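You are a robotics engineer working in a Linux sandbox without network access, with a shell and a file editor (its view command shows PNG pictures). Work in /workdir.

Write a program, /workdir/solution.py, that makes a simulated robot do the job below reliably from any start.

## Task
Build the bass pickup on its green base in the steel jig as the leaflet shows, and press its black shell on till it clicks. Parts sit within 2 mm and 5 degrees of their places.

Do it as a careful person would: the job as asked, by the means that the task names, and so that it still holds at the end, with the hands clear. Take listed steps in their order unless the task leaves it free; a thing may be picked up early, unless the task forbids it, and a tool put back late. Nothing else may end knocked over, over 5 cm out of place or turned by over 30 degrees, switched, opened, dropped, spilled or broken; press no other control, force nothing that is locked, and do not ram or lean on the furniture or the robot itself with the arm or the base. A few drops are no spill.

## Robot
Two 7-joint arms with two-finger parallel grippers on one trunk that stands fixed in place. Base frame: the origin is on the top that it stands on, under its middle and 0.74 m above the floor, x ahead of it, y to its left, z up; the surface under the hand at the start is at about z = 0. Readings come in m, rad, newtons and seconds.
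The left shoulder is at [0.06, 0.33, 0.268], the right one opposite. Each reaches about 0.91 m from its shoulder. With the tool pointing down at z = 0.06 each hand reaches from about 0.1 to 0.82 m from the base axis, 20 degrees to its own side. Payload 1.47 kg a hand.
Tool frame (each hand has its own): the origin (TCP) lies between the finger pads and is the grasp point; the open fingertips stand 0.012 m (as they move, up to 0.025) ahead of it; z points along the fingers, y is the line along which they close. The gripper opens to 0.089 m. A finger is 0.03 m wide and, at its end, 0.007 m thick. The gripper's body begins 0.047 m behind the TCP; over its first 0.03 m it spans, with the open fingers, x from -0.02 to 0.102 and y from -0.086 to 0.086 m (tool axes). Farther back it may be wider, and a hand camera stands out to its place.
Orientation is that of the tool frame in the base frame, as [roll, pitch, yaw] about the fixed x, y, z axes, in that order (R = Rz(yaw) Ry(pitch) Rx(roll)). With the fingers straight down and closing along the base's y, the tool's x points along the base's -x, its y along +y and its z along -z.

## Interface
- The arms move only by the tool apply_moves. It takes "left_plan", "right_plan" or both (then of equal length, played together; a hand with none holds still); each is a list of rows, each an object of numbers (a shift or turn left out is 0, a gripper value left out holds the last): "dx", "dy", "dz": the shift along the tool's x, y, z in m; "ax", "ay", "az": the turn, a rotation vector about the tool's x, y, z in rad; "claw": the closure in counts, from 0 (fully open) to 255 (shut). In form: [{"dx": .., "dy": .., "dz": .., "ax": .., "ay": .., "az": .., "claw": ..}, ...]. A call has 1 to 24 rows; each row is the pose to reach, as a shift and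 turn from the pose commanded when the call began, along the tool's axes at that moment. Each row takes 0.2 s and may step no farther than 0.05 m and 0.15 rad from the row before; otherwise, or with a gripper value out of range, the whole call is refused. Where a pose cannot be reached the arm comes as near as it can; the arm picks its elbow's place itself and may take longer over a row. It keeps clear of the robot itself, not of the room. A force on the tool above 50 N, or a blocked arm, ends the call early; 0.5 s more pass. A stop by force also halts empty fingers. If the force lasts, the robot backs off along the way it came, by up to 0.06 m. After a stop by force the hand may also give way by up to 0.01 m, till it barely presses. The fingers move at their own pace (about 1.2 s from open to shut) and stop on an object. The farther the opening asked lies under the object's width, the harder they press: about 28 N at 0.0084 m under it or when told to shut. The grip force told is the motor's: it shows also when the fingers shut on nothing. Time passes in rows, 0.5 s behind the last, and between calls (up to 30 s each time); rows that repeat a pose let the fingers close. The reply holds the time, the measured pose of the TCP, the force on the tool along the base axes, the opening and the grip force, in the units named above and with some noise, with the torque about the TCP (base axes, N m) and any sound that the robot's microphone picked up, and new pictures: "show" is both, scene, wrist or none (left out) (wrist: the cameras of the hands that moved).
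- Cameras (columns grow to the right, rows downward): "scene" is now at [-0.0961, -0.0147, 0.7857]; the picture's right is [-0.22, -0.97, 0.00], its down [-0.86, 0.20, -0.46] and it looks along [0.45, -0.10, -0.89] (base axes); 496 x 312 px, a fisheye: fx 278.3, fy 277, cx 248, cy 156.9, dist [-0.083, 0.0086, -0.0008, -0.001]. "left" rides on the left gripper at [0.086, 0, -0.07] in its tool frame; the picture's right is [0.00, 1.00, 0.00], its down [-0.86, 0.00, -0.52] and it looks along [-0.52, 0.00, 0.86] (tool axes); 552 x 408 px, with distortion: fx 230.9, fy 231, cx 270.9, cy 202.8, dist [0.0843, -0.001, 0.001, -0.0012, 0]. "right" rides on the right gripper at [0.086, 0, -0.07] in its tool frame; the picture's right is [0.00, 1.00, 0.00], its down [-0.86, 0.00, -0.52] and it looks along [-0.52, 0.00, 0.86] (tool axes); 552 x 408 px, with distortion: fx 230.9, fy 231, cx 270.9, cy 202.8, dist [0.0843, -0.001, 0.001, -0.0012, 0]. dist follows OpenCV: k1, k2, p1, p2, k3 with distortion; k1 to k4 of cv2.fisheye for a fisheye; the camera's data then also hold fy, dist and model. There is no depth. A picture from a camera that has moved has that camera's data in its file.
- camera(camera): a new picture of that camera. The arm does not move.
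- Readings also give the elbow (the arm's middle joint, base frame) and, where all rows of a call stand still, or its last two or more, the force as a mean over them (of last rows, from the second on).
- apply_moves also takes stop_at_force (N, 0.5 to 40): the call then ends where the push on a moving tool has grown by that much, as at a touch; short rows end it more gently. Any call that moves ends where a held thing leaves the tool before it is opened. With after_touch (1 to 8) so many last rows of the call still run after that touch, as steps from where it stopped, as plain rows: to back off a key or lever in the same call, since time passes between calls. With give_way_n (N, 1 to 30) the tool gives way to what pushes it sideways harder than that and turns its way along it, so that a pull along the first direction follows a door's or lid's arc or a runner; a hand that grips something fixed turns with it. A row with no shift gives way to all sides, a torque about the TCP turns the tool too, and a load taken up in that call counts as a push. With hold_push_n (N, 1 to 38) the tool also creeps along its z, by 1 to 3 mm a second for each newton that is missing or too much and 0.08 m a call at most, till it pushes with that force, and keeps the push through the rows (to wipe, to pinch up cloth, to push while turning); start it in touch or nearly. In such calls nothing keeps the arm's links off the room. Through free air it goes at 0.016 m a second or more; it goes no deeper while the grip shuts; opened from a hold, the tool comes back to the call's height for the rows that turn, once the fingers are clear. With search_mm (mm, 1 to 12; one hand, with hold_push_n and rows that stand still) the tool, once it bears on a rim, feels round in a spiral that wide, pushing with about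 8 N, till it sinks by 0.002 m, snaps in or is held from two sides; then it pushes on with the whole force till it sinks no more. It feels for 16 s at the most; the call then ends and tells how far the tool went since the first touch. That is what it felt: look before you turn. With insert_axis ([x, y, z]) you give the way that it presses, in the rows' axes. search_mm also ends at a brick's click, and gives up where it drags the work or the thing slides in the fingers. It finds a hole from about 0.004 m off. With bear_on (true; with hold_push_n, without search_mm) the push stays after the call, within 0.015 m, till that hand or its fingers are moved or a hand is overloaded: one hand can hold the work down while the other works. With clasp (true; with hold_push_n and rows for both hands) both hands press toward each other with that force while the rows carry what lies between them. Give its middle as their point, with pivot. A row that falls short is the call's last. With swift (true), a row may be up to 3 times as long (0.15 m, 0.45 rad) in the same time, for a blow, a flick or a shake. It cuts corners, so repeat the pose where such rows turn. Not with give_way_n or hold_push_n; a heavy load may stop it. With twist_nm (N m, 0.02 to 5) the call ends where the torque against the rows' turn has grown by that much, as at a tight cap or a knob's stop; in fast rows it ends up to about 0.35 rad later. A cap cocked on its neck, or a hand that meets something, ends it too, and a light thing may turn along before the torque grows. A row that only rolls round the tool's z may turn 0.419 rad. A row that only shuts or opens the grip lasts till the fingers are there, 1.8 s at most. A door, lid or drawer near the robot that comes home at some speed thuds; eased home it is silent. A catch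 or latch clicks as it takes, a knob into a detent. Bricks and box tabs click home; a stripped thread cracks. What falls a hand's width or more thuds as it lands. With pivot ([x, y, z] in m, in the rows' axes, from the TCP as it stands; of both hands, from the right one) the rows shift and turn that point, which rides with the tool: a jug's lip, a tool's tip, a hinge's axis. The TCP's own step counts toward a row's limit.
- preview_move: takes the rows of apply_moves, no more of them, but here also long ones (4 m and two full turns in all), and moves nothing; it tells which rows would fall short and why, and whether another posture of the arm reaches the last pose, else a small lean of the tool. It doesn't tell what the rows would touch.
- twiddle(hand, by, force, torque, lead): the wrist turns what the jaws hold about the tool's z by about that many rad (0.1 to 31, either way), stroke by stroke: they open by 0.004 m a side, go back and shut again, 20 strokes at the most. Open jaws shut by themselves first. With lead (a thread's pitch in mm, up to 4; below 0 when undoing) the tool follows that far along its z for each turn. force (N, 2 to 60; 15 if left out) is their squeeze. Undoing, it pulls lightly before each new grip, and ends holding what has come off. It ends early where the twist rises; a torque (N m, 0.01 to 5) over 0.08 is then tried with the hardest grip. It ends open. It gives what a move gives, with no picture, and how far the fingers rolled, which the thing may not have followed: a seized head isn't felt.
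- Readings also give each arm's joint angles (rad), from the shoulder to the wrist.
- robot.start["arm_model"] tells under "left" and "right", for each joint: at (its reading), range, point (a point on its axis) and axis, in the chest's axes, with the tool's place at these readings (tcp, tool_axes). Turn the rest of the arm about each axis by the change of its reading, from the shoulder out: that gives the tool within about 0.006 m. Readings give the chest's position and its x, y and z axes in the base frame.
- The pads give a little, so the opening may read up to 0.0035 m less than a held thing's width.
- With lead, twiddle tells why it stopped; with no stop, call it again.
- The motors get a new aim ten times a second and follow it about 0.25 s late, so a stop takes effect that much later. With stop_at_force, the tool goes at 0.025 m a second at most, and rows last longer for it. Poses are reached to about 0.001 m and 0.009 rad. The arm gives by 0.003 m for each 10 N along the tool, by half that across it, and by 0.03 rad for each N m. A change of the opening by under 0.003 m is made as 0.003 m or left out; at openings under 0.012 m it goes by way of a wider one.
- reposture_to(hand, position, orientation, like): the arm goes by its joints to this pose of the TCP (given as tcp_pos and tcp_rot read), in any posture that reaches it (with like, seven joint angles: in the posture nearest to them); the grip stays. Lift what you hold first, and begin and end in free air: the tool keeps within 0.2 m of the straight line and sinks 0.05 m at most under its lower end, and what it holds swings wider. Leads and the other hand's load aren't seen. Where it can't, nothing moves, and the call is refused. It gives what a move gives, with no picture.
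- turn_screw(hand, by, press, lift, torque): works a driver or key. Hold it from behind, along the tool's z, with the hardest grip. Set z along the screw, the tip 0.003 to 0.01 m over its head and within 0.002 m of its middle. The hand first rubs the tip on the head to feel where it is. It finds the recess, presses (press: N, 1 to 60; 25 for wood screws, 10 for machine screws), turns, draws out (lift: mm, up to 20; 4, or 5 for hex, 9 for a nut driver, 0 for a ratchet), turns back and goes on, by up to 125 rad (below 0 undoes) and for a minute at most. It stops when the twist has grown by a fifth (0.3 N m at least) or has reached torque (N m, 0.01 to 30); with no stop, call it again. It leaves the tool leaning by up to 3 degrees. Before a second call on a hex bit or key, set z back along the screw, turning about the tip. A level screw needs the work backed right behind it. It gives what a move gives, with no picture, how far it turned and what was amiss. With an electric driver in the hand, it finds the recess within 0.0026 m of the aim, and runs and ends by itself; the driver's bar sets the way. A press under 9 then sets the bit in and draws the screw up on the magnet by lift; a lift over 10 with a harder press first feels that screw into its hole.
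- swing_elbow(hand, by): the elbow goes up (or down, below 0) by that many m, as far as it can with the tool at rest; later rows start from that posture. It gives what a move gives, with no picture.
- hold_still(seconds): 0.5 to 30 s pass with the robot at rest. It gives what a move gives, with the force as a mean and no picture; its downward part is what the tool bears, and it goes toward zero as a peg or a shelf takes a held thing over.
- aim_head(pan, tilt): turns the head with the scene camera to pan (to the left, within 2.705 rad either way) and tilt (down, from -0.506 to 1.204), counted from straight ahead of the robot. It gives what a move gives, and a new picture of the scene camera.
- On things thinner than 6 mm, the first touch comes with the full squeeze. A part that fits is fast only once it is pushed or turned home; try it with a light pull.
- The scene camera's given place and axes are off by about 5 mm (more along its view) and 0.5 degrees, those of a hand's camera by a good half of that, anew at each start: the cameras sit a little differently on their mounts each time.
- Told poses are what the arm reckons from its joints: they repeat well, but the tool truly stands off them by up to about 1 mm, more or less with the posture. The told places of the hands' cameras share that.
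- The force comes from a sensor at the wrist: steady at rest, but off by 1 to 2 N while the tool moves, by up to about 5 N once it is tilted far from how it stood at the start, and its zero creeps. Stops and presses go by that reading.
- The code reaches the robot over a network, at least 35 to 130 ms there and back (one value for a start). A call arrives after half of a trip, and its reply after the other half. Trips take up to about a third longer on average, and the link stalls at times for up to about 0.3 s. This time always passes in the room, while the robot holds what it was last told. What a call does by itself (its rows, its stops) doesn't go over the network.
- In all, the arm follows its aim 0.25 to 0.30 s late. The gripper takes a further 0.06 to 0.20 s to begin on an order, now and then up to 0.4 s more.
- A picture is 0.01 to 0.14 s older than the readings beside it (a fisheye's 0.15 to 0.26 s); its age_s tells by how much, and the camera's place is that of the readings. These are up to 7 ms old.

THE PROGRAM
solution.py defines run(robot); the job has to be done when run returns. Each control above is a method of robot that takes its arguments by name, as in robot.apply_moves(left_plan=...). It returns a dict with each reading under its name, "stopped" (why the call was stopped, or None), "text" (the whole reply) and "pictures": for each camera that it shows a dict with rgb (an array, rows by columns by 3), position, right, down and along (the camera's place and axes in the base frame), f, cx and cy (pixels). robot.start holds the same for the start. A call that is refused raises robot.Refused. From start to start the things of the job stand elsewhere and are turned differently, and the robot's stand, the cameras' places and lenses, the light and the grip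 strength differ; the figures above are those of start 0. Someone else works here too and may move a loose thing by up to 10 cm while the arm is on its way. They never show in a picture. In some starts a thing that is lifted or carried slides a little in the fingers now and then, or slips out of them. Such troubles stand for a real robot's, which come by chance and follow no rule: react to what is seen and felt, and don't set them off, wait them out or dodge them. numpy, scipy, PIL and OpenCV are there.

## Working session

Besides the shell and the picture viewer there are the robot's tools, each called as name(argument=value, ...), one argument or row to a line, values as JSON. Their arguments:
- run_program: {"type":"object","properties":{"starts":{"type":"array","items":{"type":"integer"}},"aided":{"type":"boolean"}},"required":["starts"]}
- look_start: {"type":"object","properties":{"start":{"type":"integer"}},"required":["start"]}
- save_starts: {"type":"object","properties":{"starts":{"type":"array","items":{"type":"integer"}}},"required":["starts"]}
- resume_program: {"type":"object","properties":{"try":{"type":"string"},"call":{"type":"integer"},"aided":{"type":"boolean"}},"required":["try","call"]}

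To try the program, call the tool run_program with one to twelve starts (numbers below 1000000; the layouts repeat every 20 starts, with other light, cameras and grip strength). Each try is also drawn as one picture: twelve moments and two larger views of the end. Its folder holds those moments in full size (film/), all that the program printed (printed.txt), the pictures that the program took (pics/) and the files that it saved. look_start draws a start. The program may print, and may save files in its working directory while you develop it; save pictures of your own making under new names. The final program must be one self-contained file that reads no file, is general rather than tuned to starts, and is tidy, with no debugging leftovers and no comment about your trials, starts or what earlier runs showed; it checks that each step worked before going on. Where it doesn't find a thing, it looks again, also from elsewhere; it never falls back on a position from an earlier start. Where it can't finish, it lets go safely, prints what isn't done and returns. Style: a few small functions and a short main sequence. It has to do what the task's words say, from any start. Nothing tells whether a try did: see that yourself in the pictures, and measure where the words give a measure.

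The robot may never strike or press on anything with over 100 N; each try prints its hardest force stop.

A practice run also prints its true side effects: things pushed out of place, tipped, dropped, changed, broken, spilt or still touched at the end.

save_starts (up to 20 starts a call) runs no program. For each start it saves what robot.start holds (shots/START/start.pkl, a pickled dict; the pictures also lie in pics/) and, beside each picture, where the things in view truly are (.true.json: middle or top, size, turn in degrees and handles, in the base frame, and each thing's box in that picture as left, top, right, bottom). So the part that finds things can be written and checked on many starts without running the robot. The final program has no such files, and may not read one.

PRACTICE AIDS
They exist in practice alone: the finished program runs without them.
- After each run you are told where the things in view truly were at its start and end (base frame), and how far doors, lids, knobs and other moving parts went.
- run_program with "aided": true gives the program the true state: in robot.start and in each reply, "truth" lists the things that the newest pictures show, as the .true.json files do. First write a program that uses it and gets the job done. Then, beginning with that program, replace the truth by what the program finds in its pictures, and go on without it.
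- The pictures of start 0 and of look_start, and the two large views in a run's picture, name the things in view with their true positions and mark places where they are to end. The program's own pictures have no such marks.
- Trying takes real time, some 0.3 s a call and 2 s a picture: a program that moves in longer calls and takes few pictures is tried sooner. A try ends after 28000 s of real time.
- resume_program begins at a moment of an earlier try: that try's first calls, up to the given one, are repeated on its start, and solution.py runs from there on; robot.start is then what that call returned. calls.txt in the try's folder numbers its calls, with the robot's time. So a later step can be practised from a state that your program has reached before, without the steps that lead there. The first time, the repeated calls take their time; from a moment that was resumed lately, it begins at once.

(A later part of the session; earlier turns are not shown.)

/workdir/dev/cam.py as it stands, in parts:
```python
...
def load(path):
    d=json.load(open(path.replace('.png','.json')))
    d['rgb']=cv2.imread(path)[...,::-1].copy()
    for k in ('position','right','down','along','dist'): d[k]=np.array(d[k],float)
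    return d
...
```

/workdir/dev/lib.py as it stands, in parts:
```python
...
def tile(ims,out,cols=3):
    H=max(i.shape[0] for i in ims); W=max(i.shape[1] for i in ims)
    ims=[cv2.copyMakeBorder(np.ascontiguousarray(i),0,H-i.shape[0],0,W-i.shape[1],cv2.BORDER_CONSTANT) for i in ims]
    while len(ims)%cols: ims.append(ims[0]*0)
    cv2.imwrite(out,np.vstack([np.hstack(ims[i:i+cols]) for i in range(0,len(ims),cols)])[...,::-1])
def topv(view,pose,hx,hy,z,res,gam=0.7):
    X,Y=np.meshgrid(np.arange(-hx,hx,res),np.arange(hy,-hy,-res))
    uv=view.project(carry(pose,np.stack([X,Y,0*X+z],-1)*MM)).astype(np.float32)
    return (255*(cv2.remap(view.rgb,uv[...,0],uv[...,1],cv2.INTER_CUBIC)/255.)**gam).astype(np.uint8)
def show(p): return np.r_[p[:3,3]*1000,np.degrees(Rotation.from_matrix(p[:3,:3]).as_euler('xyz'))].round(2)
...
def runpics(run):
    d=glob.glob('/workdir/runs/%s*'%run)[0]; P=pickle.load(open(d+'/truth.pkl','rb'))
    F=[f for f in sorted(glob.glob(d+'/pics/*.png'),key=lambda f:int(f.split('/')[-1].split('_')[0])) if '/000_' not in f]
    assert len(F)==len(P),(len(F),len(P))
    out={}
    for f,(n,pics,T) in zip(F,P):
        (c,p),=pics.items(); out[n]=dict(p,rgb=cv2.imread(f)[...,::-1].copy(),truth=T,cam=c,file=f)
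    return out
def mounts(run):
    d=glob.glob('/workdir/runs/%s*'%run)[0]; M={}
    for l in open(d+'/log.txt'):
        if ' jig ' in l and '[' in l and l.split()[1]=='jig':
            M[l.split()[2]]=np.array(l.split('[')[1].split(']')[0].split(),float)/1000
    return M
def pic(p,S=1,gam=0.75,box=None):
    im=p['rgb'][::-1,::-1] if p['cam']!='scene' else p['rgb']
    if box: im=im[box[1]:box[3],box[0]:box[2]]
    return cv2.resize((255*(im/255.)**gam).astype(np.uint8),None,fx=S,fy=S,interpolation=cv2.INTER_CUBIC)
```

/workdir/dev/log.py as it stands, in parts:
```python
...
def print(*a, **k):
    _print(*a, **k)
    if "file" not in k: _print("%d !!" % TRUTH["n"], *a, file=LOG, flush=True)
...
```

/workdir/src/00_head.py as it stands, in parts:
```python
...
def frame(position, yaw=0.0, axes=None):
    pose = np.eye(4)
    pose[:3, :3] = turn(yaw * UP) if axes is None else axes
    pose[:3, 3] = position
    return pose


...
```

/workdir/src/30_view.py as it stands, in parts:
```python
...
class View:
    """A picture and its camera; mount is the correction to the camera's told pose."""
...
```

```bash
cd /workdir && grep -h "placed" runs/023_start7/log.txt | tail -3 | cut -c1-80; grep -h "placed" runs/023_start10/log.txt | sed -n 7,9p | cut -c1-80; cd dev; python - <<'E'
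from lib import *
ims=[]
for run,i in (('023_start7',12),('023_start10',7),('023_start10',3),('023_start9',9)):
    P=runpics(run); L=[int(l.split()[0]) for l in open('/workdir/runs/%s/log.txt'%run) if ' placed ' in l]
    ims.append(pic(P[L[i]],2,gam=1,box=(156,50,396,280)))
tile(ims,'/workdir/tmp/a.png',4)
E
```

```text
376   placed <0.0 -0.2 0.0|0.0 0.0 -0.0> 0.58 TRUE [-0.0 -0.9 0.4] yaw 17 tilt 0
435   placed <0.1 -0.1 -0.0|0.0 0.0 0.0> 1.00 TRUE [1.8 -0.9 0.6] yaw -68 tilt 0
467   placed <1.9 -0.3 -0.1|0.0 0.0 0.1> 0.90 TRUE [3.5 -1.0 0.5] yaw -0 tilt 0
222   placed <0.7 -0.6 -0.0|0.0 0.0 0.0> 0.88 TRUE [-0.3 -1.9 0.0] yaw 15 tilt 0
246   placed <1.1 0.0 -0.0|-0.0 0.0 -0.0> 1.00 TRUE [0.0 0.2 0.2] yaw 38 tilt 0
270   placed <0.8 -0.5 -0.0|0.0 0.0 -0.0> 0.95 TRUE [0.1 -1.6 0.3] yaw -75 tilt 
```

View /workdir/tmp/a.png

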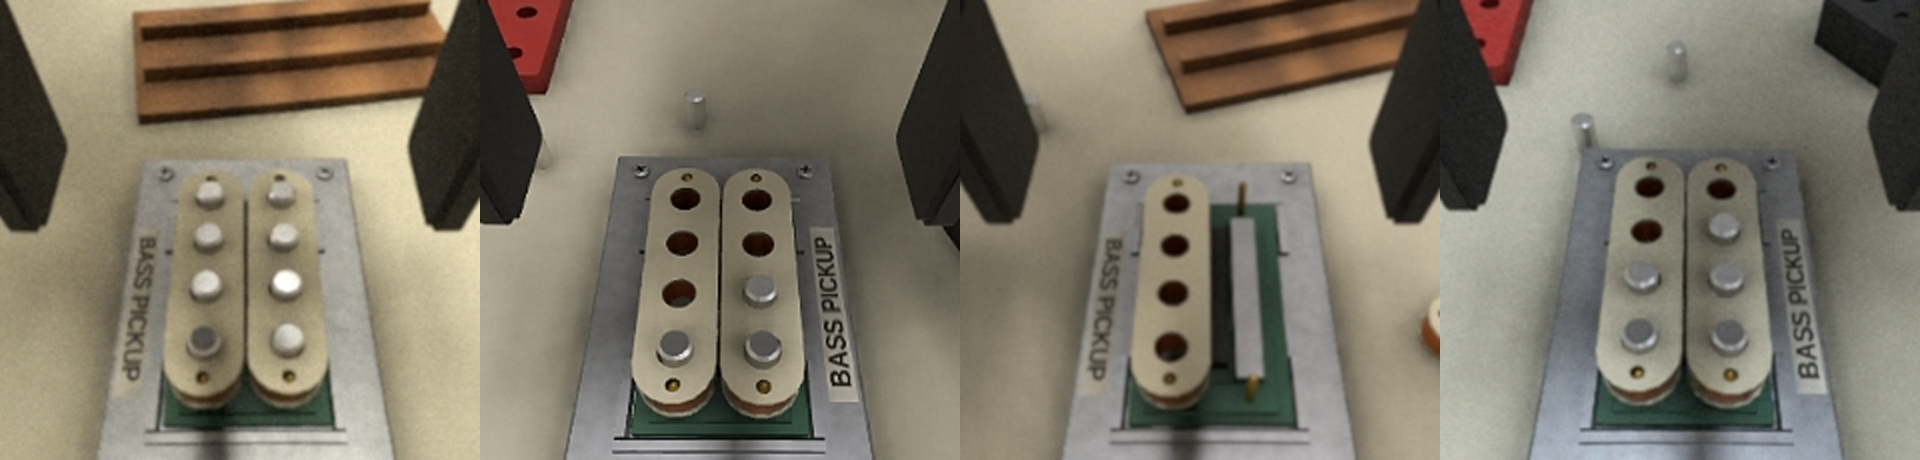

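```bash
cd /workdir/dev && python - <<'E'
from lib import *
P=runpics('023_start7'); M=mounts('023_start7')
S=pickle.load(open(sorted(glob.glob('/workdir/runs/023_start7/state_*.pkl'),key=len)[0],'rb'))
board=[p for k,p,s in S['fixed'] if k=='board'][0]; print(show(board))
L=[int(l.split()[0]) for l in open('/workdir/runs/023_start7/log.txt') if ' pick ferr' in l]
v=View(P[L[-1]],M['left'],.089)
a=topv(v,board@frame([0,0,0],np.pi/2),100,55,14,0.2)
for y in range(-50,51,10): cv2.line(a,(0,int((55-y)/.2)),(25,int((55-y)/.2)),(0,0,255),1); cv2.putText(a,str(y),(27,int((55-y)/.2)+4),0,.4,(0,0,255))
k=[n for n in sorted(P) if P[n]['cam']=='right'][2]
b=topv(View(P[k],M['right'],.089),S['hands'][0][0],100,55,13,0.2)
tile([a,b],'/workdir/tmp/a.png',1)
E
```

```text
[316.   160.21   0.     0.     0.    99.  ]
```

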